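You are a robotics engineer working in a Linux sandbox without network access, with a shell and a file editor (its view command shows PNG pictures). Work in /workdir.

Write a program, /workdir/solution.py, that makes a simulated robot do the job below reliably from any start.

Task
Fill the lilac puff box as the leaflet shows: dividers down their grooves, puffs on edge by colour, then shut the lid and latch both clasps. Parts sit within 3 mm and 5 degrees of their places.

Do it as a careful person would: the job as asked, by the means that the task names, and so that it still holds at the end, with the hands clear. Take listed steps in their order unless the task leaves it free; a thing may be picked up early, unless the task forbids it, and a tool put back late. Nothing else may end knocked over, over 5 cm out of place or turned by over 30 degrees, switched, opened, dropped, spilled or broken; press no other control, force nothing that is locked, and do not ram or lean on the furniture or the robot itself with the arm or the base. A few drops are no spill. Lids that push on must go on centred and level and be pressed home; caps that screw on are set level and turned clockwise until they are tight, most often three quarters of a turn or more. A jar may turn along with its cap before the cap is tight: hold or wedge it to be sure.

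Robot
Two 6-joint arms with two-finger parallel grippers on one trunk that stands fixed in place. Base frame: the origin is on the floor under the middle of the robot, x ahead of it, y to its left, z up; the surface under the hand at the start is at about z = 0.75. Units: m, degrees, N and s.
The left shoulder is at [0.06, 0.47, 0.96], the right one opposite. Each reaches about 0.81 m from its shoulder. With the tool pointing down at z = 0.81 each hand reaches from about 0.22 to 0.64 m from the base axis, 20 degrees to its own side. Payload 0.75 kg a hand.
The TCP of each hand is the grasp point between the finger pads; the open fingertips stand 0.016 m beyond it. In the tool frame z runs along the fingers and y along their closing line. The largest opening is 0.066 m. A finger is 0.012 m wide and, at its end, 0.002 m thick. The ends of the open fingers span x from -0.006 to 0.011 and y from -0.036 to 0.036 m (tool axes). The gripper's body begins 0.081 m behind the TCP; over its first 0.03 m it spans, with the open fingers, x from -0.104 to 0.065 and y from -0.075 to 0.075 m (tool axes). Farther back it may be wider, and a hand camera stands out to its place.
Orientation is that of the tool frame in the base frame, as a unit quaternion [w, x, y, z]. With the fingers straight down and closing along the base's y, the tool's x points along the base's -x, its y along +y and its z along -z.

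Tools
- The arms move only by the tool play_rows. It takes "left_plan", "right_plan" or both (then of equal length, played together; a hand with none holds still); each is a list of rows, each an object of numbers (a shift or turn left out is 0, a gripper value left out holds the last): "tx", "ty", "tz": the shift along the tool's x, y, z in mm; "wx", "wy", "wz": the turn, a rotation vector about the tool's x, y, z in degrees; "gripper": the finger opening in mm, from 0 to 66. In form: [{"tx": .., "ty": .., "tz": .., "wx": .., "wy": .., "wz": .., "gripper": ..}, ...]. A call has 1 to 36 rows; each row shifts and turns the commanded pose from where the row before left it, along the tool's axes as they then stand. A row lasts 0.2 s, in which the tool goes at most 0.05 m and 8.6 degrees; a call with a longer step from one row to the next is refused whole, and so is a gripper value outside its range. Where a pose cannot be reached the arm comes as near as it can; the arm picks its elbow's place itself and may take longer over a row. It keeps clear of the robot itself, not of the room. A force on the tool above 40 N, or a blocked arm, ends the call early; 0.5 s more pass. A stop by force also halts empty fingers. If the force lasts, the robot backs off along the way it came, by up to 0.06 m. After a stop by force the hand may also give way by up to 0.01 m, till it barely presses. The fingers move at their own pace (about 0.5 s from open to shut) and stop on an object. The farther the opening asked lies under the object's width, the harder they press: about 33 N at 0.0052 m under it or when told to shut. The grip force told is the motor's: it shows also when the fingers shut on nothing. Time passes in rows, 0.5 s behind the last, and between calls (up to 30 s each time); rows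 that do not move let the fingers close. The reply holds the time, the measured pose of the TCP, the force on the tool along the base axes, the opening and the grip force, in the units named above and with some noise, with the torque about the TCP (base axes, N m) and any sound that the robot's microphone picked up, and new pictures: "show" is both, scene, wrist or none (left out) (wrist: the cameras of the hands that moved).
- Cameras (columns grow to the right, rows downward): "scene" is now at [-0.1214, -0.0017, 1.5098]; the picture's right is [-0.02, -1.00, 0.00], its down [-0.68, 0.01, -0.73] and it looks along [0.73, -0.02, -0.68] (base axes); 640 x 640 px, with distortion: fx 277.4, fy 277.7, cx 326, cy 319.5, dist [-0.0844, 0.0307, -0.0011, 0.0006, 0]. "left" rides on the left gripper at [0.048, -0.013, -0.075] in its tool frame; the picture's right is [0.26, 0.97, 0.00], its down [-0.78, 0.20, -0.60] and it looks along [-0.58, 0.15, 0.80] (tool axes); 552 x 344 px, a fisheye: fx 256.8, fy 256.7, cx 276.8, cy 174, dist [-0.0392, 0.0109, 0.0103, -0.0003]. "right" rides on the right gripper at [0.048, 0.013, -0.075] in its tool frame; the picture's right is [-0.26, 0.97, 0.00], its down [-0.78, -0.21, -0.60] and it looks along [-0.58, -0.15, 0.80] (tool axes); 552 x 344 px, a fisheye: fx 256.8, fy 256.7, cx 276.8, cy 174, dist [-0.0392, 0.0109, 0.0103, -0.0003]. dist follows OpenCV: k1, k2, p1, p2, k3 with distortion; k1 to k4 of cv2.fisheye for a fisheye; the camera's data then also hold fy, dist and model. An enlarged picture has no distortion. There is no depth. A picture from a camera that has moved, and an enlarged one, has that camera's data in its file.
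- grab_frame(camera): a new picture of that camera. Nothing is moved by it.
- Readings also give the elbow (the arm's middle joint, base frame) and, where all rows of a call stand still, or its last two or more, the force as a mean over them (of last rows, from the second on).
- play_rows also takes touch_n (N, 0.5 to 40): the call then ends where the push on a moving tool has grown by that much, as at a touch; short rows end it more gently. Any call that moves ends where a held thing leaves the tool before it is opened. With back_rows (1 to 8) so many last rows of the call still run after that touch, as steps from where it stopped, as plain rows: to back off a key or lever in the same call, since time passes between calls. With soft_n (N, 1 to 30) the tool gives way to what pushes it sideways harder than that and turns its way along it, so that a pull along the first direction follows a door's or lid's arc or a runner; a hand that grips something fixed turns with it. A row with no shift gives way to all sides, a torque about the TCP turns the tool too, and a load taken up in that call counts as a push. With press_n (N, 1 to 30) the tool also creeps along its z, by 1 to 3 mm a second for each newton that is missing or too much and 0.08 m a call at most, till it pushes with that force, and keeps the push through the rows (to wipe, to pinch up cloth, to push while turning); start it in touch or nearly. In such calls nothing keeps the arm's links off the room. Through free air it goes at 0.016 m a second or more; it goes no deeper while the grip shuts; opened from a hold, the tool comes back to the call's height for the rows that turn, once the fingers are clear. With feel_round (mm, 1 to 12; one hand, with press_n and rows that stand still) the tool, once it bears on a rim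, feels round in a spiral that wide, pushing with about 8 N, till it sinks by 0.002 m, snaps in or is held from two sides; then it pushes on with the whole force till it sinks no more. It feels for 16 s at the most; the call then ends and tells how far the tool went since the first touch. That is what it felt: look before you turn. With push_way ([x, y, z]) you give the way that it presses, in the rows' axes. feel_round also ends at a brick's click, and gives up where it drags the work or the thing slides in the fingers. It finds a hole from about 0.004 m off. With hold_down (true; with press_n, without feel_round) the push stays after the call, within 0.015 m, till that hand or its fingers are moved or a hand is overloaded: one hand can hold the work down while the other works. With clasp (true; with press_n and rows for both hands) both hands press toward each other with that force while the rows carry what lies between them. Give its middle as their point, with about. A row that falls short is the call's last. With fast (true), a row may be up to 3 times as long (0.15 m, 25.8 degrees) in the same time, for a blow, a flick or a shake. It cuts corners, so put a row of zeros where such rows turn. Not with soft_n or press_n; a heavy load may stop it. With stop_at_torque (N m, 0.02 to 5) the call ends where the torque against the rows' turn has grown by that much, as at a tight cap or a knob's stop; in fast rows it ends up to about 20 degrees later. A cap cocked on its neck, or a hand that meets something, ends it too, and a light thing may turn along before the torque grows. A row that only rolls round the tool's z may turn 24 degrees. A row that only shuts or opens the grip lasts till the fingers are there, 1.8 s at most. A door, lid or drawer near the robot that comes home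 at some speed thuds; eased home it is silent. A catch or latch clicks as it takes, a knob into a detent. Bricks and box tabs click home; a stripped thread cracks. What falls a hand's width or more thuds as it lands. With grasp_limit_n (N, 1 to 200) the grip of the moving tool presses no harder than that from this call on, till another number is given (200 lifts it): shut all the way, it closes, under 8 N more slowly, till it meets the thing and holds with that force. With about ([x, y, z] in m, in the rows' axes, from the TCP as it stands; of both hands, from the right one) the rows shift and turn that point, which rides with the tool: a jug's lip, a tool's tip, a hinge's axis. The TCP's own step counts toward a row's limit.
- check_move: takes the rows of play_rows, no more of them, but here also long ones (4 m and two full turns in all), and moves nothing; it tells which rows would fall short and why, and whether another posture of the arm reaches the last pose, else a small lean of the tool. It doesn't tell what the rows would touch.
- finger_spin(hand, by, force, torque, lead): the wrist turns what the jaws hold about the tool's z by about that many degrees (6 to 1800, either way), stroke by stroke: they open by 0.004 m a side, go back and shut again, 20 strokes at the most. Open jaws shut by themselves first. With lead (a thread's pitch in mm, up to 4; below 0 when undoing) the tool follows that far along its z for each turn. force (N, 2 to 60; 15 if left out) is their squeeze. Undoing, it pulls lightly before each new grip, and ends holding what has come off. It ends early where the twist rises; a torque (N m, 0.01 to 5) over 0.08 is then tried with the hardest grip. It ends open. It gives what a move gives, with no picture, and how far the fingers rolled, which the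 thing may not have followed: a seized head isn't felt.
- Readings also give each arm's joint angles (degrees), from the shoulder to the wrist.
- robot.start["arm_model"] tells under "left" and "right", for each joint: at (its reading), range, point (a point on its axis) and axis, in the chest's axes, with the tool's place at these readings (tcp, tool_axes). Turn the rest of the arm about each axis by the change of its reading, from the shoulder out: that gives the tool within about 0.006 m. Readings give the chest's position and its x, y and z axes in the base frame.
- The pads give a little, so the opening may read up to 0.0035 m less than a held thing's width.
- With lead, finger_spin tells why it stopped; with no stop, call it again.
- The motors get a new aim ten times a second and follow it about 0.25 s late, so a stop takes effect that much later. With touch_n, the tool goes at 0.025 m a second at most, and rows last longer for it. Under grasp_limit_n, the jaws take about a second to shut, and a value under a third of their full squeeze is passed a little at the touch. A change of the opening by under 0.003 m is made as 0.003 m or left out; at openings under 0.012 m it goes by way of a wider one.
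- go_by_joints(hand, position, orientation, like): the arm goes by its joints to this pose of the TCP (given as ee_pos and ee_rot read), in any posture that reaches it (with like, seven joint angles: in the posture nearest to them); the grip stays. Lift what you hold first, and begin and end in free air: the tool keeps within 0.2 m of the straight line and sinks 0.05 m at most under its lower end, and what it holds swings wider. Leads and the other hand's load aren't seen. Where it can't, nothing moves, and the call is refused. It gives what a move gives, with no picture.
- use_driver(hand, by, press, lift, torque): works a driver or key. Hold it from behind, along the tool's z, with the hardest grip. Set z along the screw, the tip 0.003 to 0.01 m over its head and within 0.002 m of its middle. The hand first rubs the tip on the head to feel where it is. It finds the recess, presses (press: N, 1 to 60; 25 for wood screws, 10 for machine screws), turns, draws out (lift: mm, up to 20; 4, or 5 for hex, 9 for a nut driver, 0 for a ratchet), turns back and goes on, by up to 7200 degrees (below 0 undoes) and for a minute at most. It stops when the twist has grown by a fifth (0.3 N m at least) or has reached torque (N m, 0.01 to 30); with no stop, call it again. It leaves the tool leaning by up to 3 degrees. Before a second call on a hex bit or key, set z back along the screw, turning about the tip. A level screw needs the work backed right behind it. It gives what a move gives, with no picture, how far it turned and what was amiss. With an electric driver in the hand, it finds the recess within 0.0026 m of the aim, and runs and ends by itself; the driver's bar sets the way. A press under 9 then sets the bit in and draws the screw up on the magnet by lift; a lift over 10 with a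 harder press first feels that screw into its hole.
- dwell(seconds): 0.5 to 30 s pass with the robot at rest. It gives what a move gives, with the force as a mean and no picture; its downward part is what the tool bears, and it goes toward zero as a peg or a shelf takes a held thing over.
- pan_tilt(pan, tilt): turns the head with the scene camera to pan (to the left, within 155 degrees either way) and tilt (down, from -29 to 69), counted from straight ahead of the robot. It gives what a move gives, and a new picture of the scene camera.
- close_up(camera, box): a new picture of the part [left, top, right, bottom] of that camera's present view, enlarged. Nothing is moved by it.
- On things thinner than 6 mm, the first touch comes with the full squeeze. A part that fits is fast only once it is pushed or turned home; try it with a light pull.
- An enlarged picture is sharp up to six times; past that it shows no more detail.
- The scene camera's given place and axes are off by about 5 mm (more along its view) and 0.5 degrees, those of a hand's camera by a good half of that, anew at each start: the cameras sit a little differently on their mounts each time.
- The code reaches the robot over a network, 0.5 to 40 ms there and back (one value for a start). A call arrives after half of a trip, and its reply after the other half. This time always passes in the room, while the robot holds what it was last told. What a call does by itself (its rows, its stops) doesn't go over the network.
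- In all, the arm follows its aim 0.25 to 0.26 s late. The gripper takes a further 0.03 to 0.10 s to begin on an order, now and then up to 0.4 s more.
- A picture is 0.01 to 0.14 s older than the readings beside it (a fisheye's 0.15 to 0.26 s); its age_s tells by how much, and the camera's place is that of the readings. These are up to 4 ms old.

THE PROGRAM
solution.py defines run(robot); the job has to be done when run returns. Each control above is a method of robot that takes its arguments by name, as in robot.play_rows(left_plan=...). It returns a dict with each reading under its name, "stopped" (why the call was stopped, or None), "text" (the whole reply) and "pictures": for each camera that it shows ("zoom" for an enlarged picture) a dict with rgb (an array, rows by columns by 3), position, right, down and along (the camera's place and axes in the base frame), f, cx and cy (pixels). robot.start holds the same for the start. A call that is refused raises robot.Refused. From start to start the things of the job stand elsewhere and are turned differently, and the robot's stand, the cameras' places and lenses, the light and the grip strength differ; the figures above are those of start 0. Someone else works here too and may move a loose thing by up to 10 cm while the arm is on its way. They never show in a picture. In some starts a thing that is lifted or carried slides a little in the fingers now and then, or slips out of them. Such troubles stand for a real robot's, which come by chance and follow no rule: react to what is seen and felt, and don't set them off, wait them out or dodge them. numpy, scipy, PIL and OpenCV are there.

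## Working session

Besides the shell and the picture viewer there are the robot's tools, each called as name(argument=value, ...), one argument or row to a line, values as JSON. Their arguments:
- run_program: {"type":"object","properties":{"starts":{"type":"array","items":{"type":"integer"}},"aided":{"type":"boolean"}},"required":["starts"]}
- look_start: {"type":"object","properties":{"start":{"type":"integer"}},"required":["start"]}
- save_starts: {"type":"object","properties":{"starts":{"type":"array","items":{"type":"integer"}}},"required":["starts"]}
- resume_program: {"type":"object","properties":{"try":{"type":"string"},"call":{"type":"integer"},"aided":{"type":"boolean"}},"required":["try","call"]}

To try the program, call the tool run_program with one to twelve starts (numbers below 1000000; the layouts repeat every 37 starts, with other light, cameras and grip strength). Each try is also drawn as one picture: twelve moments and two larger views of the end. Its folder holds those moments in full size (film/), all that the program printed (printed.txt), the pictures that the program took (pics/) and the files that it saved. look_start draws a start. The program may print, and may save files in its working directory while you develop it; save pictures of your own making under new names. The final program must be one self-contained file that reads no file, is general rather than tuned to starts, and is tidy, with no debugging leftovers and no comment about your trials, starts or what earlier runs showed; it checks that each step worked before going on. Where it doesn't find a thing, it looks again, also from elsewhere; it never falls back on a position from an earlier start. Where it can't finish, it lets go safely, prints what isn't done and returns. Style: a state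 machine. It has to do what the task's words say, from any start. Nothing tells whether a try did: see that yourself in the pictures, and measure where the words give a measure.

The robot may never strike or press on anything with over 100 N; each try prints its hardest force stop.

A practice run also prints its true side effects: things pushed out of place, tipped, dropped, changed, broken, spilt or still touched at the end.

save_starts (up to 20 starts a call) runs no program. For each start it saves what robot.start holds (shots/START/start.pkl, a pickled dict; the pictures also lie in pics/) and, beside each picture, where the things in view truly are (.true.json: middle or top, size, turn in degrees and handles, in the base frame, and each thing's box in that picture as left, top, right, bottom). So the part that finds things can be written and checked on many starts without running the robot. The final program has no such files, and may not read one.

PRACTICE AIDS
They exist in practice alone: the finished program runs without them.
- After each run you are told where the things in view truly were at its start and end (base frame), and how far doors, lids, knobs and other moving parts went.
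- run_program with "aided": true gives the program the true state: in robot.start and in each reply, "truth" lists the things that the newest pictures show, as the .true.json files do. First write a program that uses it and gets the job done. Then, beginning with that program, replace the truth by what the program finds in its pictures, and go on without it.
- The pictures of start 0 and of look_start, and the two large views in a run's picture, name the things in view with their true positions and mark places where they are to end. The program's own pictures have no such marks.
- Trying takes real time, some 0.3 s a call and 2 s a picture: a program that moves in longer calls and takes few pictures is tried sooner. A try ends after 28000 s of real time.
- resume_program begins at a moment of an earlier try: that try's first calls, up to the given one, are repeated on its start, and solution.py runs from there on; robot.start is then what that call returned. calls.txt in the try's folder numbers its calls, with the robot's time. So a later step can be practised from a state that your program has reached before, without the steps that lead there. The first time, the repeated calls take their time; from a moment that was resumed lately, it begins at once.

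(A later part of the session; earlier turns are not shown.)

```bash
cd /workdir; ls runs/003_start0 runs/003_start0/*; cat runs/003_start0/calls.txt; head -50 runs/003_start0/printed.txt
```

```text
runs/003_start0/calls.txt
runs/003_start0/film.png
runs/003_start0/printed.txt
runs/003_start0/solution.py

runs/003_start0:
calls.txt
film
film.png
pics
printed.txt
solution.py

runs/003_start0/film:
00_0s.png
01_0s.png
02_0s.png
03_4s.png
04_4s.png
05_4s.png
06_4s.png
07_4s.png
08_4s.png
09_4s.png
10_4s.png
11_4s.png

runs/003_start0/pics:
000_left.json
000_left.png
000_right.json
000_right.png
000_scene.json
000_scene.png
003_scene.json
003_scene.png
004_zoom.json
004_zoom.png
005_zoom.json
005_zoom.png
006_zoom.json
006_zoom.png
007_zoom.json
007_zoom.png
008_zoom.json
008_zoom.png
009_zoom.json
009_zoom.png
010_zoom.json
010_zoom.png
011_zoom.json
011_zoom.png
1 2.4 s go_by_joints
2 3.9 s go_by_joints
3 3.9 s grab_frame
4 3.9 s close_up
5 4.0 s close_up
6 4.0 s close_up
7 4.0 s close_up
8 4.0 s close_up
9 4.1 s close_up
10 4.1 s close_up
11 4.1 s close_up
clock: 2.4
left_ee_pos: [0.251, 0.5486, 1.0477]
left_ee_rot: [-0.006, 0.002, 1.0, -0.001]
left_force: [5.6, 1.2, 3.5]
left_ft_torque: [-0.03, 0.12, 0.06]
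left_gripper_width: 0.066
left_gripper_force: 0.0
left_joint angles: [-22.2, -28.5, 0.0, 119.4, -0.2, 89.8, -22.4]
left_elbow: [-0.0239, 0.4359, 1.2521]
right_ee_pos: [0.4526, -0.3527, 1.0316]
right_ee_rot: [-0.01, -0.002, 1.0, -0.003]
right_force: [-2.4, 0.7, -1.1]
right_ft_torque: [-0.01, -0.15, -0.03]
right_gripper_width: 0.066
right_gripper_force: 0.1
right_joint angles: [16.6, 10.7, 0.0, 81.7, 0.0, 88.8, 16.4]
right_elbow: [0.1689, -0.4371, 1.2441]
chest position: [0.0001, -0.0, 0.9599]
chest axes: [[1.0, 0.0, 0.0], [0.0, 1.0, 0.0], [0.0, 0.0, 1.0]]
head pan, tilt: [-1.2, 42.8]
clock: 3.9
left_ee_pos: [0.2508, 0.5485, 1.0475]
left_ee_rot: [-0.006, 0.002, 1.0, -0.001]
left_force: [4.0, 0.9, 2.4]
left_ft_torque: [-0.04, 0.07, 0.06]
left_gripper_width: 0.066
left_gripper_force: 0.0
left_joint angles: [-22.2, -28.5, 0.0, 119.5, -0.2, 89.8, -22.5]
left_elbow: [-0.0239, 0.4359, 1.2521]
right_ee_pos: [0.2518, -0.5492, 1.048]
right_ee_rot: [-0.005, -0.001, 1.0, 0.003]
right_force: [5.8, -0.3, 3.2]
right_ft_torque: [-0.02, -0.11, -0.09]
right_gripper_width: 0.066
right_gripper_force: 0.0
right_joint angles: [-22.5, -28.4, 0.0, 119.3, 0.1, 89.8, -22.7]
right_elbow: [-0.0232, -0.436, 1.252]
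chest position: [0.0001, -0.0, 0.9599]
chest axes: [[1.0, -0.0001, 0.0], [0.0001, 1.0, 0.0], [0.0, 0.0, 1.0]]
head pan, tilt: [-1.2, 42.8]
4.11 times; it has an f, cx and cy of its own
{'position': array([-0.1214, -0.0017,  1.5098]), 'right': array([-0.0204, -0.9998,  0.    ]), 'down': array([-0.6798,  0.0139, -0.7333]), 'along': array([ 0.7331, -0.015 , -0.6799]), 'f': 1141.3, 'cx': 705.6, 'cy': 381.1, 'age_s': 0.045, 'rgb': (640, 640, 3)}
7.56 times; it has an f, cx and cy of its own
{'position': array([-0.1214, -0.0017,  1.5098]), 'right': array([-0.0204, -0.9998,  0.    ]), 'down': array([-0.6798,  0.0139, -0.7333]), 'along': array([ 0.7331, -0.015 , -0.6799]), 'f': 2096.6, 'cx': 1295.7, 'cy': 606.8, 'age_s': 0.042, 'rgb': (640, 640, 3)}
7.86 times; it has an f, cx and cy of its own
{'position': array([-0.1214, -0.0017,  1.5098]), 'right': array([-0.0204, -0.9998,  0.    ]), 'down': array([-0.6798,  0.0139, -0.7333]), 'along': array([ 0.7331, -0.0149, -0.6799]), 'f': 2181.6, 'cx': 765.4, 'cy': 613.7, 'age_s': 0.038, 'rgb': (640, 640, 3)}
7.58 times; it has an f, cx and cy of its own
{'position': array([-0.1214, -0.0017,  1.5098]), 'right': array([-0.0204, -0.9998,  0.    ]), 'down': array([-0.6798,  0.0139, -0.7333]), 'along': array([ 0.7331, -0.0149, -0.6799]), 'f': 2103.1, 'cx': 1297.7, 'cy': 256.5, 'age_s': 0.035, 'rgb': (640, 640, 3)}
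7.88 times; it has an f, cx and cy of its own
{'position': array([-0.1214, -0.0017,  1.5098]), 'right': array([-0.0204, -0.9998,  0.    ]), 'down': array([-0.6798,  0.0139, -0.7333]), 'along': array([ 0.7331, -0.0149, -0.6799]), 'f': 2186.2, 'cx': 765.7, 'cy': 255.7, 'age_s': 0.021, 'rgb': (640, 640, 3)}
```

View /workdir/runs/003_start0/pics/004_zoom.png

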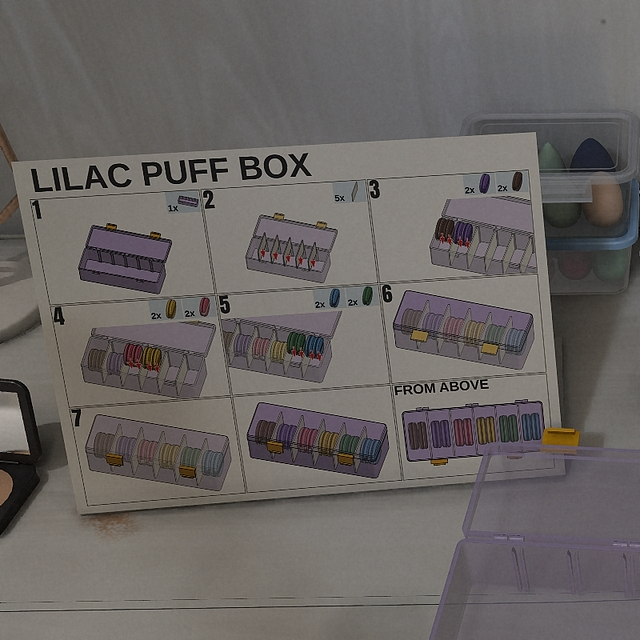

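```bash
cd /workdir; cat > mont.py <<'EOF'
import sys,cv2,numpy as np
def mont(files,out,cols=2,scale=1.0,gain=1.0,label=True):
    ims=[]
    for f in files:
        im=cv2.imread(f) if isinstance(f,str) else f
        if scale!=1: im=cv2.resize(im,None,fx=scale,fy=scale,interpolation=cv2.INTER_AREA if scale<1 else cv2.INTER_CUBIC)
        im=np.clip(im.astype(float)*gain,0,255).astype(np.uint8)
        if label and isinstance(f,str): cv2.putText(im,f.split('/')[-1][:-4],(3,12),0,0.45,(0,0,255),1)
        ims.append(im)
    h=max(i.shape[0] for i in ims); w=max(i.shape[1] for i in ims)
    rows=(len(ims)+cols-1)//cols
    M=np.zeros((rows*h,cols*w,3),np.uint8)
    for k,im in enumerate(ims):
        M[k//cols*h:k//cols*h+im.shape[0],k%cols*w:k%cols*w+im.shape[1]]=im
    cv2.imwrite(out,M)
if __name__=='__main__':
    mont(sys.argv[5:],sys.argv[1],int(sys.argv[2]),float(sys.argv[3]),float(sys.argv[4]))
EOF
python3 mont.py v/a.png 2 1 1.4 runs/003_start0/pics/00[5678]_zoom.png; python3 mont.py v/b.png 2 1 1.4 runs/003_start0/pics/009_zoom.png runs/003_start0/pics/01[01]_zoom.png runs/003_start0/pics/003_scene.png
```

```text
(no output)
```

View /workdir/v/a.png

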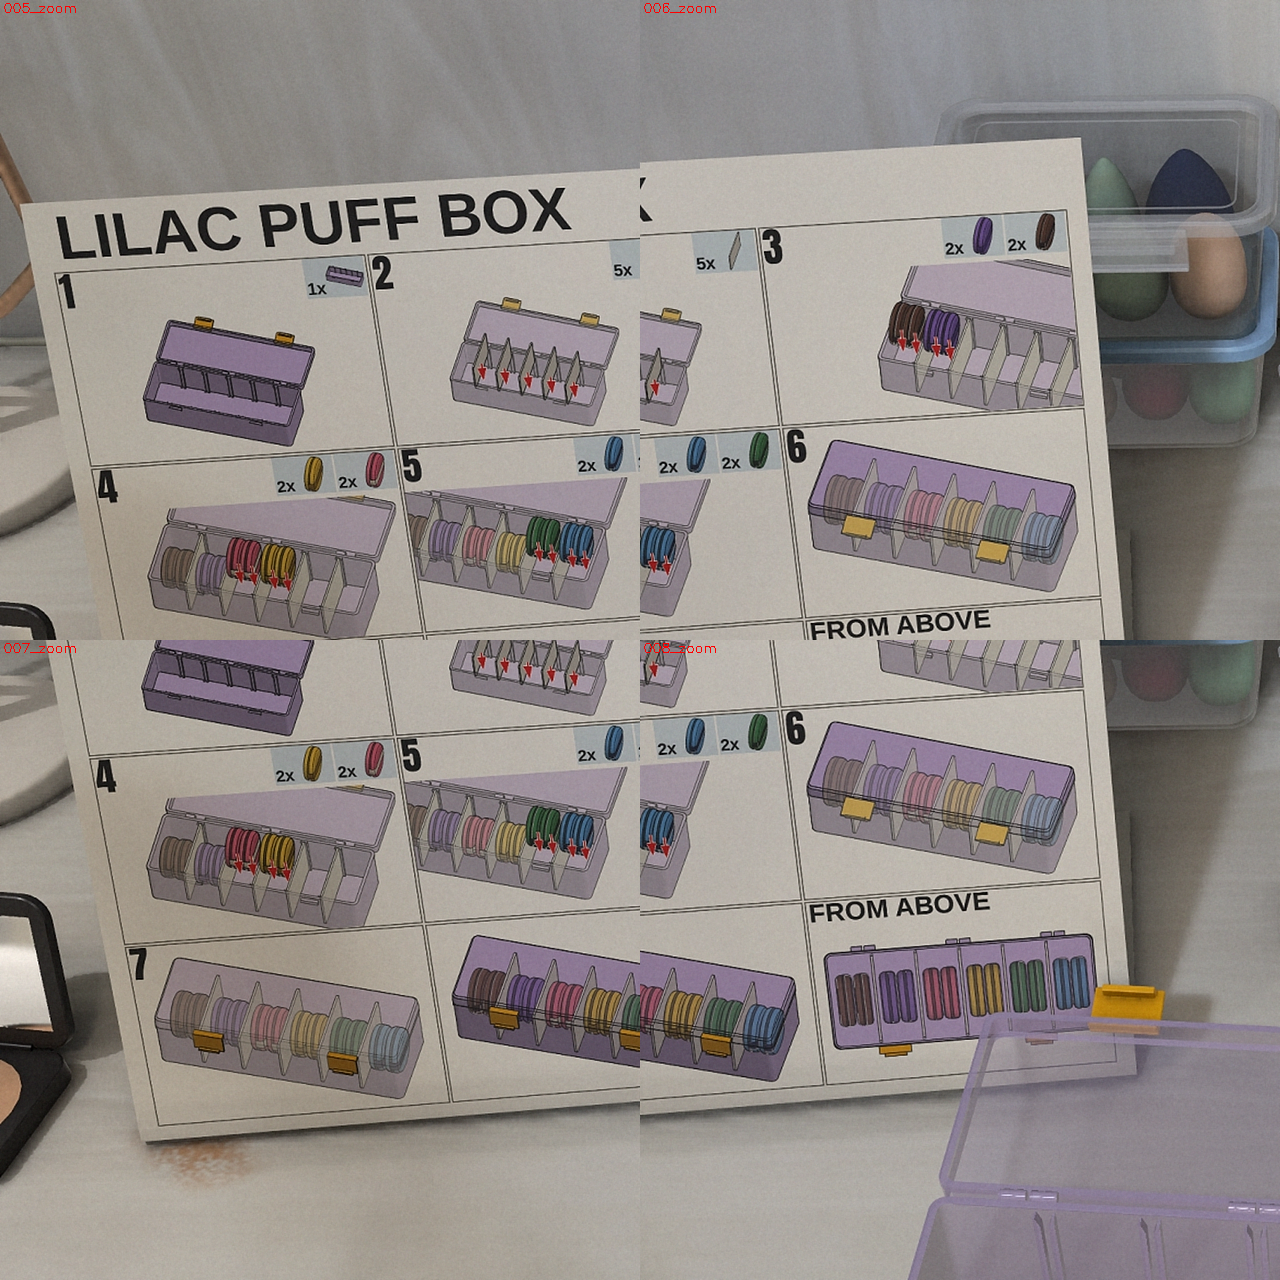

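View /workdir/v/b.png

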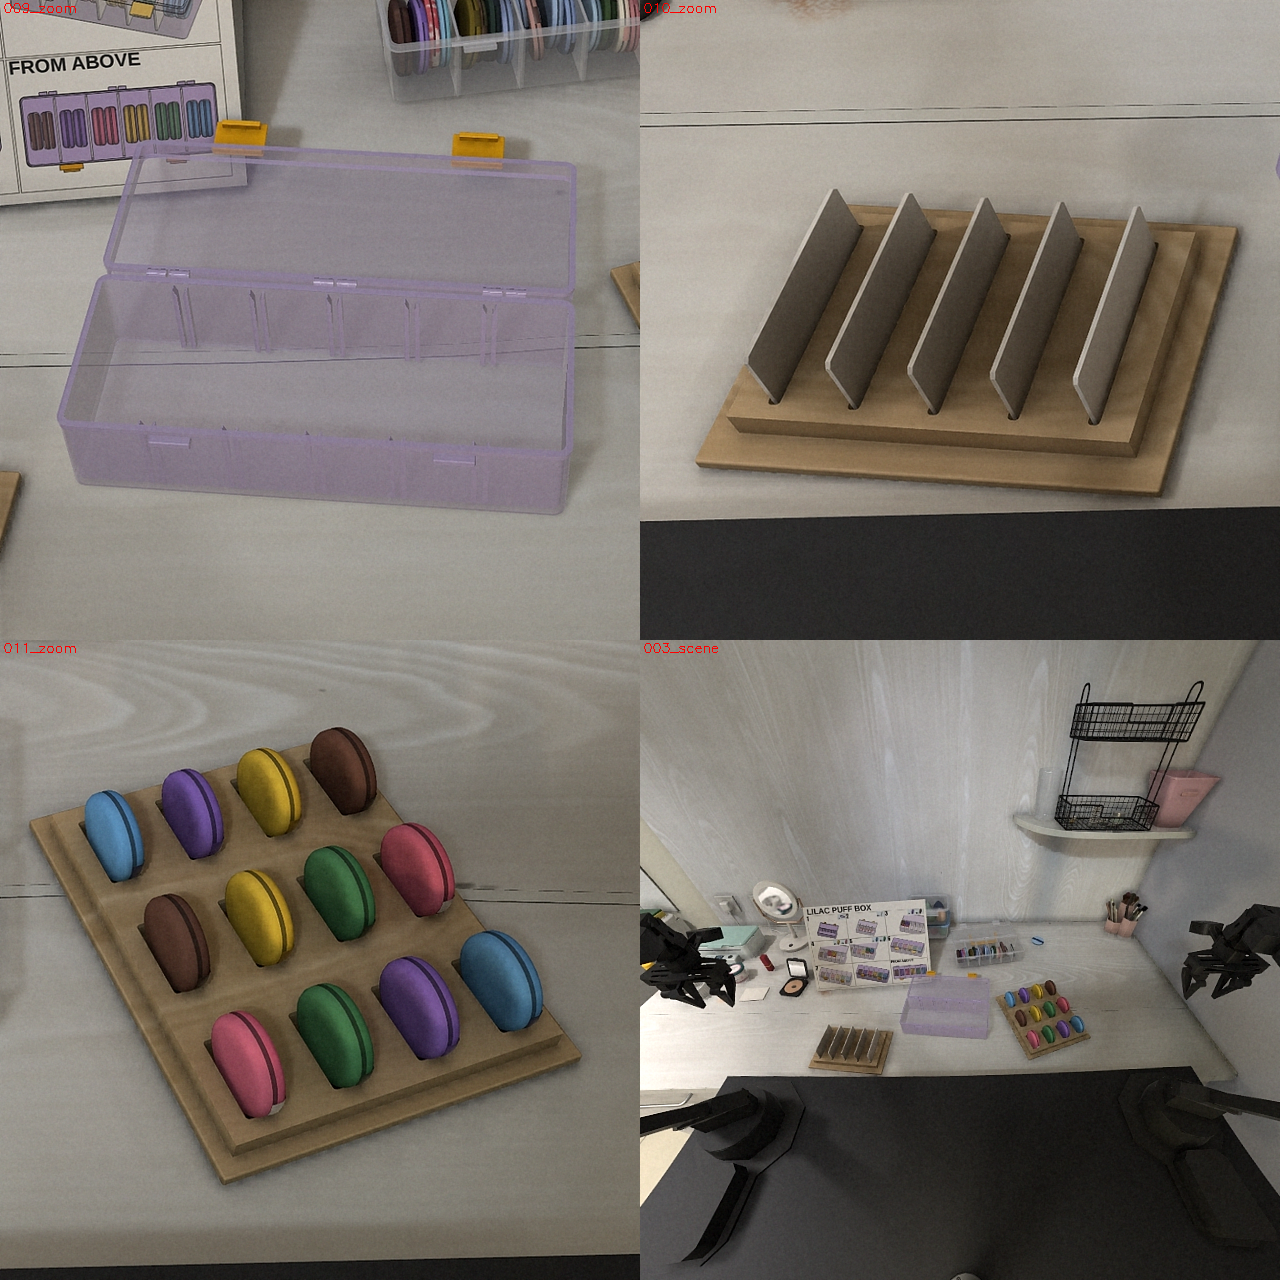

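View /workdir/runs/003_start0/film.png

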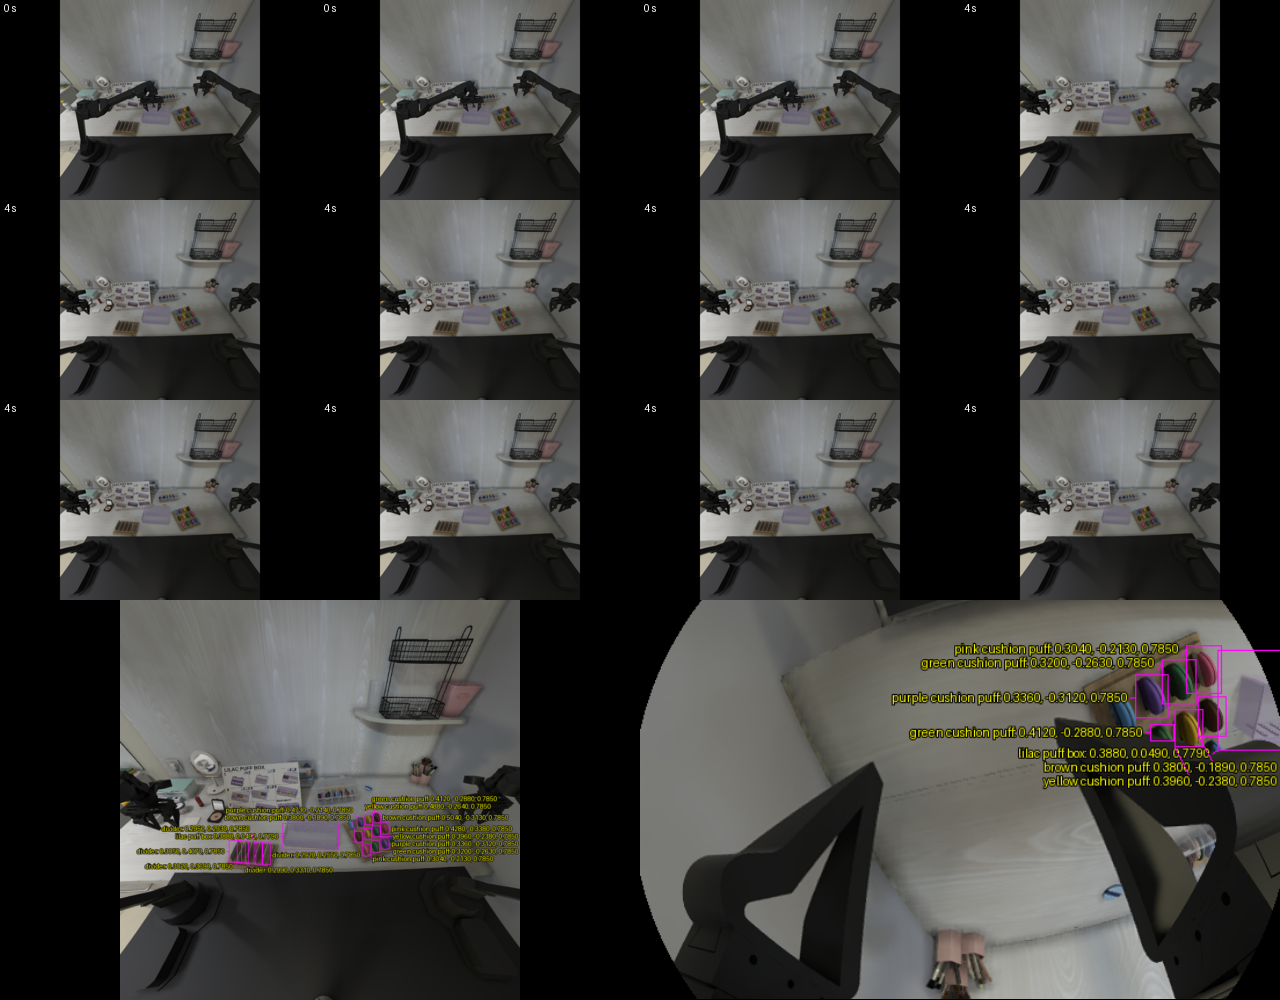

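```bash
cd /workdir; cat > solution.py <<'EOF'
import numpy as np, json, time
from scipy.spatial.transform import Rotation as Rot
np.set_printoptions(precision=4,suppress=True,linewidth=200)
def q2R(q): return Rot.from_quat([q[1],q[2],q[3],q[0]]).as_matrix()
def R2q(R):
    q=Rot.from_matrix(R).as_quat(); return [float(q[3]),float(q[0]),float(q[1]),float(q[2])]
DOWN=np.diag([-1.,1,-1])
def Rz(a): return Rot.from_euler('z',a,degrees=True).as_matrix()
def Ry(a): return Rot.from_euler('y',a,degrees=True).as_matrix()
class Arm:
    def __init__(s,robot,name):
        s.robot=robot;s.n=name;s.upd(robot.start);s.cp=s.p.copy();s.cR=s.R.copy()
    def upd(s,r):
        s.r=r;s.p=np.array(r[s.n+'_ee_pos']);s.R=q2R(r[s.n+'_ee_rot'])
    def rep(s,tag=''):
        print(tag,s.n,'t',s.r['clock'],'p',s.p,'err mm',(s.p-s.cp)*1000,'rot',Rot.from_matrix(s.R@s.cR.T).as_rotvec(degrees=True).round(2),'F',s.r[s.n+'_force'],'q',s.r[s.n+'_joint angles'],s.r['stopped'])
    def move(s,p,R,step=0.03,rstep=6,**kw):
        p=np.array(p,float)
        rv=Rot.from_matrix(s.cR.T@R).as_rotvec()
        n=int(max(1,np.ceil(np.linalg.norm(p-s.cp)/step),np.ceil(np.degrees(np.linalg.norm(rv))/rstep)))
        rows=[];Rc=s.cR.copy()
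        for i in range(n):
            t=Rc.T@(p-s.cp)/n*1000; w=np.degrees(rv)/n
            rows.append(dict(tx=t[0],ty=t[1],tz=t[2],wx=w[0],wy=w[1],wz=w[2]))
            Rc=Rc@Rot.from_rotvec(rv/n).as_matrix()
        rows=[{k:float(v) for k,v in r.items()} for r in rows]
        r=s.robot.play_rows(**{s.n+'_plan':rows},**kw)
        s.cp=p;s.cR=R;s.upd(r);s.rep();return r
def run(robot):
    L=Arm(robot,'left');Rr=Arm(robot,'right')
    Rb=Rz(-5)
    c=np.array([0.388,0.049,0.779])
    for dz,dx in ((0.25,0.06),(0.16,0.03),(0.10,0.0)):
        L.move(c+Rb@[dx,0,dz],Rb@DOWN)
        robot.dwell(seconds=0.5)
        robot.grab_frame(camera='left')
        r=robot.close_up(camera='left',box=[100,0,450,218]);print({k:(v if k!='rgb' else v.shape) for k,v in r['pictures']['zoom'].items()})
    r=robot.close_up(camera='left',box=[0,0,276,172]);print({k:(v if k!='rgb' else v.shape) for k,v in r['pictures']['zoom'].items()})
    r=robot.close_up(camera='left',box=[276,0,552,172]);print({k:(v if k!='rgb' else v.shape) for k,v in r['pictures']['zoom'].items()})
    r=robot.close_up(camera='left',box=[230,60,330,200]);print({k:(v if k!='rgb' else v.shape) for k,v in r['pictures']['zoom'].items()})
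    r=robot.close_up(camera='left',box=[230,0,330,60]);print({k:(v if k!='rgb' else v.shape) for k,v in r['pictures']['zoom'].items()})
    robot.close_up(camera='scene',box=[250,290,360,410])
    for d in ([0,0.001,0],[0,0.001,0],[0,0.001,0],[0,0.001,0],[0,0.001,0],[0,-0.001,0],[0,-0.001,0],[0,-0.001,0],[0,-0.001,0],[0,-0.001,0],[0,-0.001,0],[0,-0.001,0],[0,0,0],[0,0,0]):
        L.move(L.cp+d,L.cR)
    for d in [[0.001,0,0]]*5+[[-0.001,0,0]]*8+[[0,0,0.001]]*6+[[0,0,-0.001]]*8:
        L.move(L.cp+d,L.cR)
    L.move([0.32,0.33,0.95],Rb@DOWN)
    L.move([0.31,0.331,0.88],Rb@DOWN,show='wrist')
    Rr.move([0.42,-0.26,0.90],Rz(18)@DOWN,show='wrist')
    print(robot.play_rows(right_plan=[{'gripper':0}],show='wrist')['text'])
    robot.close_up(camera='scene',box=[350,280,460,400])
    robot.close_up(camera='right',box=[180,80,380,220])
EOF
```

```text
(no output)
```

run_program(
  starts=[0],
)

```text
start 0: the program ran to its end; ended at 44 s after 64 calls; force stops 0; side effects: none; picture: runs/004_start0/film.png
truly, at the start (base frame, m): lilac puff box middle [0.388, 0.049, 0.779], turned -95.0 degrees; divider middle [0.305, 0.407, 0.785], turned -95.0 degrees; divider middle [0.302, 0.369, 0.785], turned -95.0 degrees; divider middle [0.299, 0.331, 0.785], turned -95.0 degrees; divider middle [0.295, 0.293, 0.785], turned -95.0 degrees; divider middle [0.292, 0.255, 0.785], turned -95.0 degrees; brown cushion puff middle [0.38, -0.189, 0.785], turned 18.0 degrees; brown cushion puff middle [0.504, -0.313, 0.785], turned 18.0 degrees; purple cushion puff middle [0.336, -0.312, 0.785], turned 18.0 degrees; purple cushion puff middle [0.473, -0.214, 0.785], turned 18.0 degrees; pink cushion puff middle [0.428, -0.338, 0.785], turned 18.0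 degrees; pink cushion puff middle [0.304, -0.213, 0.785], turned 18.0 degrees; yellow cushion puff middle [0.396, -0.238, 0.785], turned 18.0 degrees; yellow cushion puff middle [0.488, -0.264, 0.785], turned 18.0 degrees; green cushion puff middle [0.32, -0.263, 0.785], turned 18.0 degrees; green cushion puff middle [0.412, -0.288, 0.785], turned 18.0 degrees
truly, at the end (base frame, m): lilac puff box middle [0.388, 0.049, 0.779], turned -95.0 degrees; divider middle [0.305, 0.407, 0.785], turned -95.0 degrees; divider middle [0.302, 0.369, 0.785], turned -95.0 degrees; divider middle [0.299, 0.331, 0.785], turned -95.0 degrees; divider middle [0.295, 0.293, 0.785], turned -95.0 degrees; divider middle [0.292, 0.255, 0.785], turned -95.0 degrees; brown cushion puff middle [0.38, -0.189, 0.785], turned 18.0 degrees; brown cushion puff middle [0.504, -0.313, 0.785], turned 18.0 degrees; purple cushion puff middle [0.336, -0.312, 0.785], turned 18.0 degrees; purple cushion puff middle [0.473, -0.214, 0.785], turned 18.0 degrees; pink cushion puff middle [0.428, -0.338, 0.785], turned 18.0 degrees; pink cushion puff middle [0.304, -0.213, 0.785], turned 18.0 degrees; yellow cushion puff middle [0.396, -0.238, 0.785], turned 18.0 degrees; yellow cushion puff middle [0.488, -0.264, 0.785], turned 18.0 degrees; green cushion puff middle [0.32, -0.263, 0.785], turned 18.0 degrees; green cushion puff middle [0.412, -0.288, 0.785], turned 18.0 degrees
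 0.65 1.56] F [1.0, 0.0, -1.6] q [57.2, 34.1, 0.0, 74.0, 0.1, 73.1, 53.6] None
 left t 32.8 p [0.3296 0.0498 0.8829] err mm [-55.4   2.8  -0.1] rot [0.72 0.66 1.45] F [2.8, -5.3, -2.2] q [57.2, 34.0, 0.0, 74.0, 0.1, 73.0, 53.7] None
 left t 33.5 p [0.3297 0.0496 0.8829] err mm [-55.3   2.6   0.9] rot [0.6  0.55 1.45] F [3.0, -2.9, -1.2] q [57.3, 34.0, 0.0, 74.0, 0.1, 72.9, 53.7] None
 left t 34.2 p [0.3297 0.0495 0.883 ] err mm [-55.3   2.5   2. ] rot [0.6  0.55 1.45] F [2.5, -3.8, -0.4] q [57.3, 34.0, 0.0, 74.0, 0.1, 72.9, 53.7] None
 left t 35.0 p [0.3299 0.0495 0.8829] err mm [-55.1   2.5   2.9] rot [0.59 0.43 1.56] F [3.1, -2.9, -0.8] q [57.3, 34.0, 0.0, 74.0, 0.1, 72.8, 53.7] None
 left t 35.7 p [0.3304 0.0485 0.8823] err mm [-54.6   1.5   3.3] rot [0.36 0.33 1.45] F [4.0, -5.5, -0.7] q [57.3, 34.0, 0.0, 74.1, 0.1, 72.4, 53.7] None
 left t 36.4 p [0.3303 0.0485 0.8822] err mm [-54.7   1.5   4.2] rot [0.36 0.33 1.45] F [1.9, -1.4, 0.0] q [57.3, 34.0, 0.0, 74.1, 0.1, 72.4, 53.7] None
 left t 37.1 p [0.3303 0.0489 0.8811] err mm [-54.7   1.9   4.1] rot [0.36 0.33 1.56] F [3.9, -5.0, 0.0] q [57.3, 34.0, 0.0, 74.4, 0.1, 72.1, 53.7] None
 left t 39.7 p [0.2563 0.3249 0.9567] err mm [-63.7  -5.1   6.7] rot [-0.34  0.13  1.45] F [4.0, -4.7, -0.2] q [36.2, -18.0, 0.0, 129.0, 0.3, 69.0, 32.4] None
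 left t 40.8 p [0.2475 0.3296 0.891 ] err mm [-62.5  -1.4  11. ] rot [-0.7  -0.2   1.45] F [1.8, 1.5, 3.2] q [36.5, -13.3, 0.0, 139.0, 0.4, 53.8, 32.7] None
 right t 42.5 p [ 0.4233 -0.2603  0.9049] err mm [ 3.3 -0.3  4.9] rot [ 0.24 -0.77 -0.51] F [1.5, 0.4, 2.9] q [30.1, 16.9, 0.0, 97.8, -0.2, 64.6, 12.6] None
clock: 43.6
left_ee_pos: [0.2476, 0.3294, 0.89]
left_ee_rot: [0.002, 0.031, 0.999, -0.006]
left_force: [1.3, 0.7, 3.4]
left_mean force: [0.96, 0.9, 3.0]
left_ft_torque: [0.08, 0.06, -0.07]
left_gripper_width: 0.066
left_gripper_force: 0.0
left_joint angles: [36.6, -13.2, 0.0, 139.1, 0.4, 53.5, 32.7]
left_elbow: [0.0519, 0.4761, 1.2658]
right_ee_pos: [0.4236, -0.2602, 0.9038]
right_ee_rot: [0.008, -0.152, 0.988, 0.001]
right_force: [1.0, 0.9, 2.8]
right_mean force: [1.47, 0.26, 3.04]
right_ft_torque: [-0.13, 0.08, -0.09]
right_gripper_width: 0.0
right_gripper_force: 24.7
right_joint angles: [30.1, 17.0, 0.0, 97.9, -0.2, 64.4, 12.6]
right_elbow: [0.185, -0.3978, 1.23]
right joints allow a turn about the tool's z of: [160.0, -180.0]
chest position: [0.0001, -0.0, 0.9599]
chest axes: [[1.0, 0.0, 0.0], [0.0, 1.0, 0.0], [0.0, 0.0, 1.0]]
head pan, tilt: [-1.2, 42.8]
```

```bash
cd /workdir; cut -c1-330 runs/004_start0/printed.txt | head -60; ls runs/004_start0/pics/*.png
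```

```text
 left t 1.7 p [0.3916 0.0455 1.035 ] err mm [-56.1717   1.7293   6.    ] rot [0.01 0.34 1.68] F [-3.9, 5.9, -0.5] q [51.9, 49.9, 0.0, 15.1, 0.4, 115.3, 48.7] None
{'position': array([0.344 , 0.035 , 1.1095]), 'right': array([-0.1973,  0.9803,  0.0037]), 'down': array([0.7895, 0.1567, 0.5935]), 'along': array([ 0.5813,  0.1201, -0.8048]), 'f': 261.3, 'cx': 280.2, 'cy': 386.1, 'age_s': 0.159, 'rgb': (552, 552, 3)}
 left t 4.1 p [0.363  0.0492 0.9351] err mm [-54.8858   2.8147  -3.9   ] rot [1.07 0.87 1.33] F [9.0, -11.4, 0.3] q [54.2, 36.2, 0.0, 59.9, 0.2, 85.3, 50.5] None
{'position': array([0.3157, 0.0377, 1.0099]), 'right': array([-0.1942,  0.9807,  0.021 ]), 'down': array([0.7959, 0.145 , 0.5879]), 'along': array([ 0.5734,  0.1309, -0.8087]), 'f': 261.3, 'cx': 280.2, 'cy': 386.1, 'age_s': 0.178, 'rgb': (552, 552, 3)}
 left t 6.3 p [0.3344 0.0521 0.8776] err mm [-53.6   3.1  -1.4] rot [0.96 0.88 1.45] F [8.0, -10.3, -1.8] q [56.7, 34.7, 0.0, 73.9, 0.2, 72.7, 53.0] None
{'position': array([0.2866, 0.0407, 0.9517]), 'right': array([-0.1952,  0.9806,  0.0198]), 'down': array([0.7943, 0.1463, 0.5897]), 'along': array([ 0.5754,  0.1308, -0.8074]), 'f': 261.3, 'cx': 280.2, 'cy': 386.1, 'age_s': 0.185, 'rgb': (552, 552, 3)}
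{'position': array([0.2866, 0.0407, 0.9517]), 'right': array([-0.1952,  0.9806,  0.0198]), 'down': array([0.7943, 0.1463, 0.5897]), 'along': array([ 0.5754,  0.1308, -0.8074]), 'f': 257.8, 'cx': 552.6, 'cy': 552.6, 'age_s': 0.181, 'rgb': (552, 552, 3)}
{'position': array([0.2866, 0.0407, 0.9517]), 'right': array([-0.1952,  0.9806,  0.0198]), 'down': array([0.7943, 0.1463, 0.5897]), 'along': array([ 0.5754,  0.1308, -0.8074]), 'f': 257.0, 'cx': 0.8, 'cy': 550.9, 'age_s': 0.168, 'rgb': (552, 552, 3)}
{'position': array([0.2866, 0.0407, 0.9517]), 'right': array([-0.1952,  0.9806,  0.0198]), 'down': array([0.7943, 0.1463, 0.5897]), 'along': array([ 0.5754,  0.1308, -0.8074]), 'f': 932.8, 'cx': 262.6, 'cy': 455.7, 'age_s': 0.154, 'rgb': (552, 552, 3)}
{'position': array([0.2866, 0.0407, 0.9517]), 'right': array([-0.1952,  0.9806,  0.0198]), 'down': array([0.7943, 0.1463, 0.5897]), 'along': array([ 0.5754,  0.1308, -0.8074]), 'f': 1146.5, 'cx': 257.5, 'cy': 1032.0, 'age_s': 0.184, 'rgb': (552, 552, 3)}
 left t 8.2 p [0.3336 0.0529 0.877 ] err mm [-54.4   2.9  -2. ] rot [0.96 0.88 1.45] F [8.0, -10.6, -1.9] q [56.7, 34.6, 0.0, 74.2, 0.2, 72.5, 53.1] None
 left t 8.9 p [0.333  0.0535 0.8768] err mm [-55.    2.5  -2.2] rot [0.96 0.88 1.45] F [7.3, -11.0, -1.9] q [56.7, 34.4, 0.0, 74.6, 0.2, 72.3, 53.1] None
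 left t 9.7 p [0.3327 0.0539 0.8765] err mm [-55.3   1.9  -2.5] rot [0.96 0.88 1.45] F [6.9, -10.8, -1.9] q [56.7, 34.3, 0.0, 74.8, 0.2, 72.2, 53.1] None
 left t 10.4 p [0.3318 0.055  0.8765] err mm [-56.2   2.   -2.5] rot [0.95 0.76 1.45] F [7.3, -10.7, -1.9] q [56.7, 34.0, 0.0, 75.3, 0.2, 71.9, 53.1] None
 left t 11.1 p [0.3315 0.0554 0.8766] err mm [-56.5   1.4  -2.4] rot [0.95 0.76 1.45] F [6.8, -9.7, -1.7] q [56.7, 33.9, 0.0, 75.4, 0.2, 71.9, 53.1] None
 left t 11.8 p [0.3315 0.0554 0.8767] err mm [-56.5   2.4  -2.3] rot [0.95 0.76 1.45] F [3.1, -5.3, -2.2] q [56.7, 33.9, 0.0, 75.5, 0.2, 71.9, 53.1] None
 left t 12.6 p [0.3315 0.0554 0.8769] err mm [-56.5   3.4  -2.1] rot [0.95 0.76 1.45] F [0.4, -0.6, -2.5] q [56.7, 33.9, 0.0, 75.5, 0.2, 71.9, 53.1] None
 left t 13.3 p [0.3318 0.0554 0.8774] err mm [-56.2   4.4  -1.6] rot [0.95 0.76 1.45] F [-1.2, 3.2, -1.9] q [56.7, 33.9, 0.0, 75.4, 0.2, 72.0, 53.1] None
 left t 14.0 p [0.3323 0.0546 0.8792] err mm [-55.7   4.6   0.2] rot [0.83 0.65 1.56] F [-1.8, 4.4, -2.7] q [56.7, 33.9, 0.0, 75.0, 0.2, 72.2, 53.2] None
 left t 14.7 p [0.332  0.0543 0.8795] err mm [-56.    5.3   0.5] rot [0.83 0.65 1.45] F [-1.0, 1.6, -1.4] q [56.7, 33.9, 0.0, 75.0, 0.2, 72.3, 53.2] None
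 left t 15.4 p [0.3328 0.0529 0.8809] err mm [-55.2   4.9   1.9] rot [0.48 0.44 1.56] F [-3.6, 6.5, -1.3] q [56.8, 33.9, 0.0, 74.6, 0.2, 72.3, 53.2] None
 left t 16.2 p [0.3326 0.0523 0.882 ] err mm [-55.4   5.3   3. ] rot [0.59 0.43 1.45] F [-4.1, 6.4, -0.8] q [56.8, 33.9, 0.0, 74.5, 0.2, 72.5, 53.3] None
 left t 16.9 p [0.3325 0.0516 0.8824] err mm [-55.5   4.6   3.4] rot [0.59 0.43 1.45] F [-4.4, 7.3, -1.4] q [56.9, 33.9, 0.0, 74.3, 0.2, 72.5, 53.3] None
 left t 17.6 p [0.3325 0.0515 0.8825] err mm [-55.5   4.5   3.5] rot [0.48 0.44 1.45] F [-3.6, 7.4, -1.1] q [56.9, 33.9, 0.0, 74.3, 0.2, 72.5, 53.3] None
 left t 18.3 p [0.3326 0.0511 0.8831] err mm [-56.4   4.1   4.1] rot [0.48 0.44 1.45] F [-5.1, 7.3, -1.8] q [56.9, 33.9, 0.0, 74.2, 0.2, 72.6, 53.3] None
 left t 19.1 p [0.333  0.0504 0.8843] err mm [-57.    3.4   5.3] rot [0.36 0.33 1.45] F [-5.7, 7.9, -0.3] q [56.9, 33.9, 0.0, 73.9, 0.2, 72.7, 53.3] None
 left t 19.8 p [0.3338 0.0498 0.8854] err mm [-57.2   2.8   6.4] rot [0.24 0.33 1.56] F [-5.4, 8.7, -0.9] q [56.9, 33.9, 0.0, 73.7, 0.2, 72.8, 53.3] None
 left t 20.5 p [0.3338 0.0497 0.8855] err mm [-58.2   2.7   6.5] rot [0.24 0.33 1.56] F [-6.0, 8.5, -0.1] q [56.9, 33.9, 0.0, 73.6, 0.2, 72.8, 53.3] None
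 left t 21.2 p [0.3339 0.0491 0.8855] err mm [-59.1   2.1   6.5] rot [0.24 0.33 1.56] F [-6.0, 9.3, -0.4] q [56.9, 34.1, 0.0, 73.4, 0.2, 72.9, 53.3] None
 left t 21.9 p [0.334  0.049  0.8854] err mm [-58.    2.    6.4] rot [0.24 0.33 1.56] F [-6.2, 8.4, -1.1] q [56.9, 34.1, 0.0, 73.4, 0.2, 72.9, 53.3] None
 left t 22.7 p [0.334  0.049  0.8855] err mm [-57.    2.    6.5] rot [0.24 0.33 1.56] F [-3.0, 5.5, 0.9] q [56.9, 34.1, 0.0, 73.3, 0.2, 72.9, 53.3] None
 left t 23.4 p [0.334  0.0489 0.8854] err mm [-56.    1.9   6.4] rot [0.24 0.33 1.56] F [-2.0, 2.2, 0.6] q [56.9, 34.1, 0.0, 73.3, 0.2, 72.9, 53.3] None
 left t 24.1 p [0.3341 0.0488 0.8854] err mm [-54.9   1.8   6.4] rot [0.24 0.33 1.56] F [0.2, 0.0, 0.9] q [56.9, 34.1, 0.0, 73.3, 0.2, 72.9, 53.3] None
 left t 24.8 p [0.334  0.0488 0.8853] err mm [-54.    1.8   6.3] rot [0.24 0.33 1.56] F [1.4, -1.0, 0.8] q [56.9, 34.1, 0.0, 73.3, 0.2, 72.9, 53.3] None
 left t 25.6 p [0.333  0.0491 0.8843] err mm [-54.    2.1   5.3] rot [0.35 0.21 1.56] F [4.1, -4.6, 1.7] q [57.0, 34.1, 0.0, 73.5, 0.2, 72.8, 53.4] None
 left t 26.3 p [0.3325 0.0487 0.8835] err mm [-53.5   1.7   4.5] rot [0.35 0.21 1.56] F [3.4, -5.8, 0.9] q [57.1, 34.1, 0.0, 73.7, 0.2, 72.6, 53.5] None
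 left t 27.0 p [0.331  0.0489 0.8824] err mm [-54.    1.9   3.4] rot [0.47 0.32 1.45] F [4.6, -5.7, 0.7] q [57.2, 34.1, 0.0, 73.9, 0.2, 72.5, 53.6] None
 left t 27.7 p [0.3308 0.0489 0.8823] err mm [-54.2   1.9   2.3] rot [0.47 0.32 1.45] F [5.2, -6.2, 0.0] q [57.2, 34.1, 0.0, 73.9, 0.2, 72.5, 53.6] None
 left t 28.5 p [0.3305 0.0493 0.8823] err mm [-54.5   2.3   1.3] rot [0.59 0.43 1.45] F [2.9, -3.5, -1.2] q [57.2, 34.1, 0.0, 74.0, 0.1, 72.7, 53.6] None
 left t 29.2 p [0.3305 0.0493 0.8824] err mm [-54.5   2.3   0.4] rot [0.59 0.43 1.45] F [3.4, -4.3, -1.3] q [57.2, 34.1, 0.0, 74.0, 0.1, 72.7, 53.6] None
 left t 29.9 p [0.3303 0.0494 0.8823] err mm [-54.7   2.4  -0.7] rot [0.59 0.43 1.45] F [3.3, -5.2, -2.4] q [57.2, 34.1, 0.0, 74.0, 0.1, 72.7, 53.6] None
 left t 30.6 p [0.3297 0.05   0.8826] err mm [-55.3   3.   -1.4] rot [0.72 0.66 1.56] F [1.6, -1.0, -1.7] q [57.2, 34.1, 0.0, 74.0, 0.1, 73.0, 53.6] None
 left t 31.4 p [0.3295 0.0502 0.8827] err mm [-55.5   3.2  -2.3] rot [0.83 0.65 1.56] F [2.1, -2.1, -1.9] q [57.2, 34.1, 0.0, 74.0, 0.1, 73.1, 53.6] None
 left t 32.1 p [0.3295 0.0502 0.8828] err mm [-55.5   3.2  -1.2] rot [0.83 0.65 1.56] F [1.0, 0.0, -1.6] q [57.2, 34.1, 0.0, 74.0, 0.1, 73.1, 53.6] None
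 left t 32.8 p [0.3296 0.0498 0.8829] err mm [-55.4   2.8  -0.1] rot [0.72 0.66 1.45] F [2.8, -5.3, -2.2] q [57.2, 34.0, 0.0, 74.0, 0.1, 73.0, 53.7] None
 left t 33.5 p [0.3297 0.0496 0.8829] err mm [-55.3   2.6   0.9] rot [0.6  0.55 1.45] F [3.0, -2.9, -1.2] q [57.3, 34.0, 0.0, 74.0, 0.1, 72.9, 53.7] None
 left t 34.2 p [0.3297 0.0495 0.883 ] err mm [-55.3   2.5   2. ] rot [0.6  0.55 1.45] F [2.5, -3.8, -0.4] q [57.3, 34.0, 0.0, 74.0, 0.1, 72.9, 53.7] None
 left t 35.0 p [0.3299 0.0495 0.8829] err mm [-55.1   2.5   2.9] rot [0.59 0.43 1.56] F [3.1, -2.9, -0.8] q [57.3, 34.0, 0.0, 74.0, 0.1, 72.8, 53.7] None
 left t 35.7 p [0.3304 0.0485 0.8823] err mm [-54.6   1.5   3.3] rot [0.36 0.33 1.45] F [4.0, -5.5, -0.7] q [57.3, 34.0, 0.0, 74.1, 0.1, 72.4, 53.7] None
 left t 36.4 p [0.3303 0.0485 0.8822] err mm [-54.7   1.5   4.2] rot [0.36 0.33 1.45] F [1.9, -1.4, 0.0] q [57.3, 34.0, 0.0, 74.1, 0.1, 72.4, 53.7] None
 left t 37.1 p [0.3303 0.0489 0.8811] err mm [-54.7   1.9   4.1] rot [0.36 0.33 1.56] F [3.9, -5.0, 0.0] q [57.3, 34.0, 0.0, 74.4, 0.1, 72.1, 53.7] None
 left t 39.7 p [0.2563 0.3249 0.9567] err mm [-63.7  -5.1   6.7] rot [-0.34  0.13  1.45] F [4.0, -4.7, -0.2] q [36.2, -18.0, 0.0, 129.0, 0.3, 69.0, 32.4] None
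 left t 40.8 p [0.2475 0.3296 0.891 ] err mm [-62.5  -1.4  11. ] rot [-0.7  -0.2   1.45] F [1.8, 1.5, 3.2] q [36.5, -13.3, 0.0, 139.0, 0.4, 53.8, 32.7] None
 right t 42.5 p [ 0.4233 -0.2603  0.9049] err mm [ 3.3 -0.3  4.9] rot [ 0.24 -0.77 -0.51] F [1.5, 0.4, 2.9] q [30.1, 16.9, 0.0, 97.8, -0.2, 64.6, 12.6] None
clock: 43.6
left_ee_pos: [0.2476, 0.3294, 0.89]
left_ee_rot: [0.002, 0.031, 0.999, -0.006]
left_force: [1.3, 0.7, 3.4]
left_mean force: [0.96, 0.9, 3.0]
left_ft_torque: [0.08, 0.06, -0.07]
runs/004_start0/pics/000_left.png
runs/004_start0/pics/000_right.png
runs/004_start0/pics/000_scene.png
runs/004_start0/pics/003_left.png
runs/004_start0/pics/004_zoom.png
runs/004_start0/pics/008_left.png
runs/004_start0/pics/009_zoom.png
runs/004_start0/pics/012_left.png
runs/004_start0/pics/013_zoom.png
runs/004_start0/pics/014_zoom.png
runs/004_start0/pics/015_zoom.png
runs/004_start0/pics/016_zoom.png
runs/004_start0/pics/017_zoom.png
runs/004_start0/pics/018_zoom.png
runs/004_start0/pics/067_left.png
runs/004_start0/pics/069_right.png
runs/004_start0/pics/070_right.png
runs/004_start0/pics/071_zoom.png
runs/004_start0/pics/072_zoom.png
```

```bash
cd /workdir; P=runs/004_start0/pics; python3 mont.py v/a.png 2 1 1.2 $P/003_left.png $P/008_left.png $P/012_left.png $P/067_left.png $P/069_right.png $P/070_right.png; python3 mont.py v/b.png 3 0.9 1.2 $P/004_zoom.png $P/013_zoom.png $P/016_zoom.png $P/018_zoom.png $P/071_zoom.png $P/072_zoom.png
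```

```text
(no output)
```

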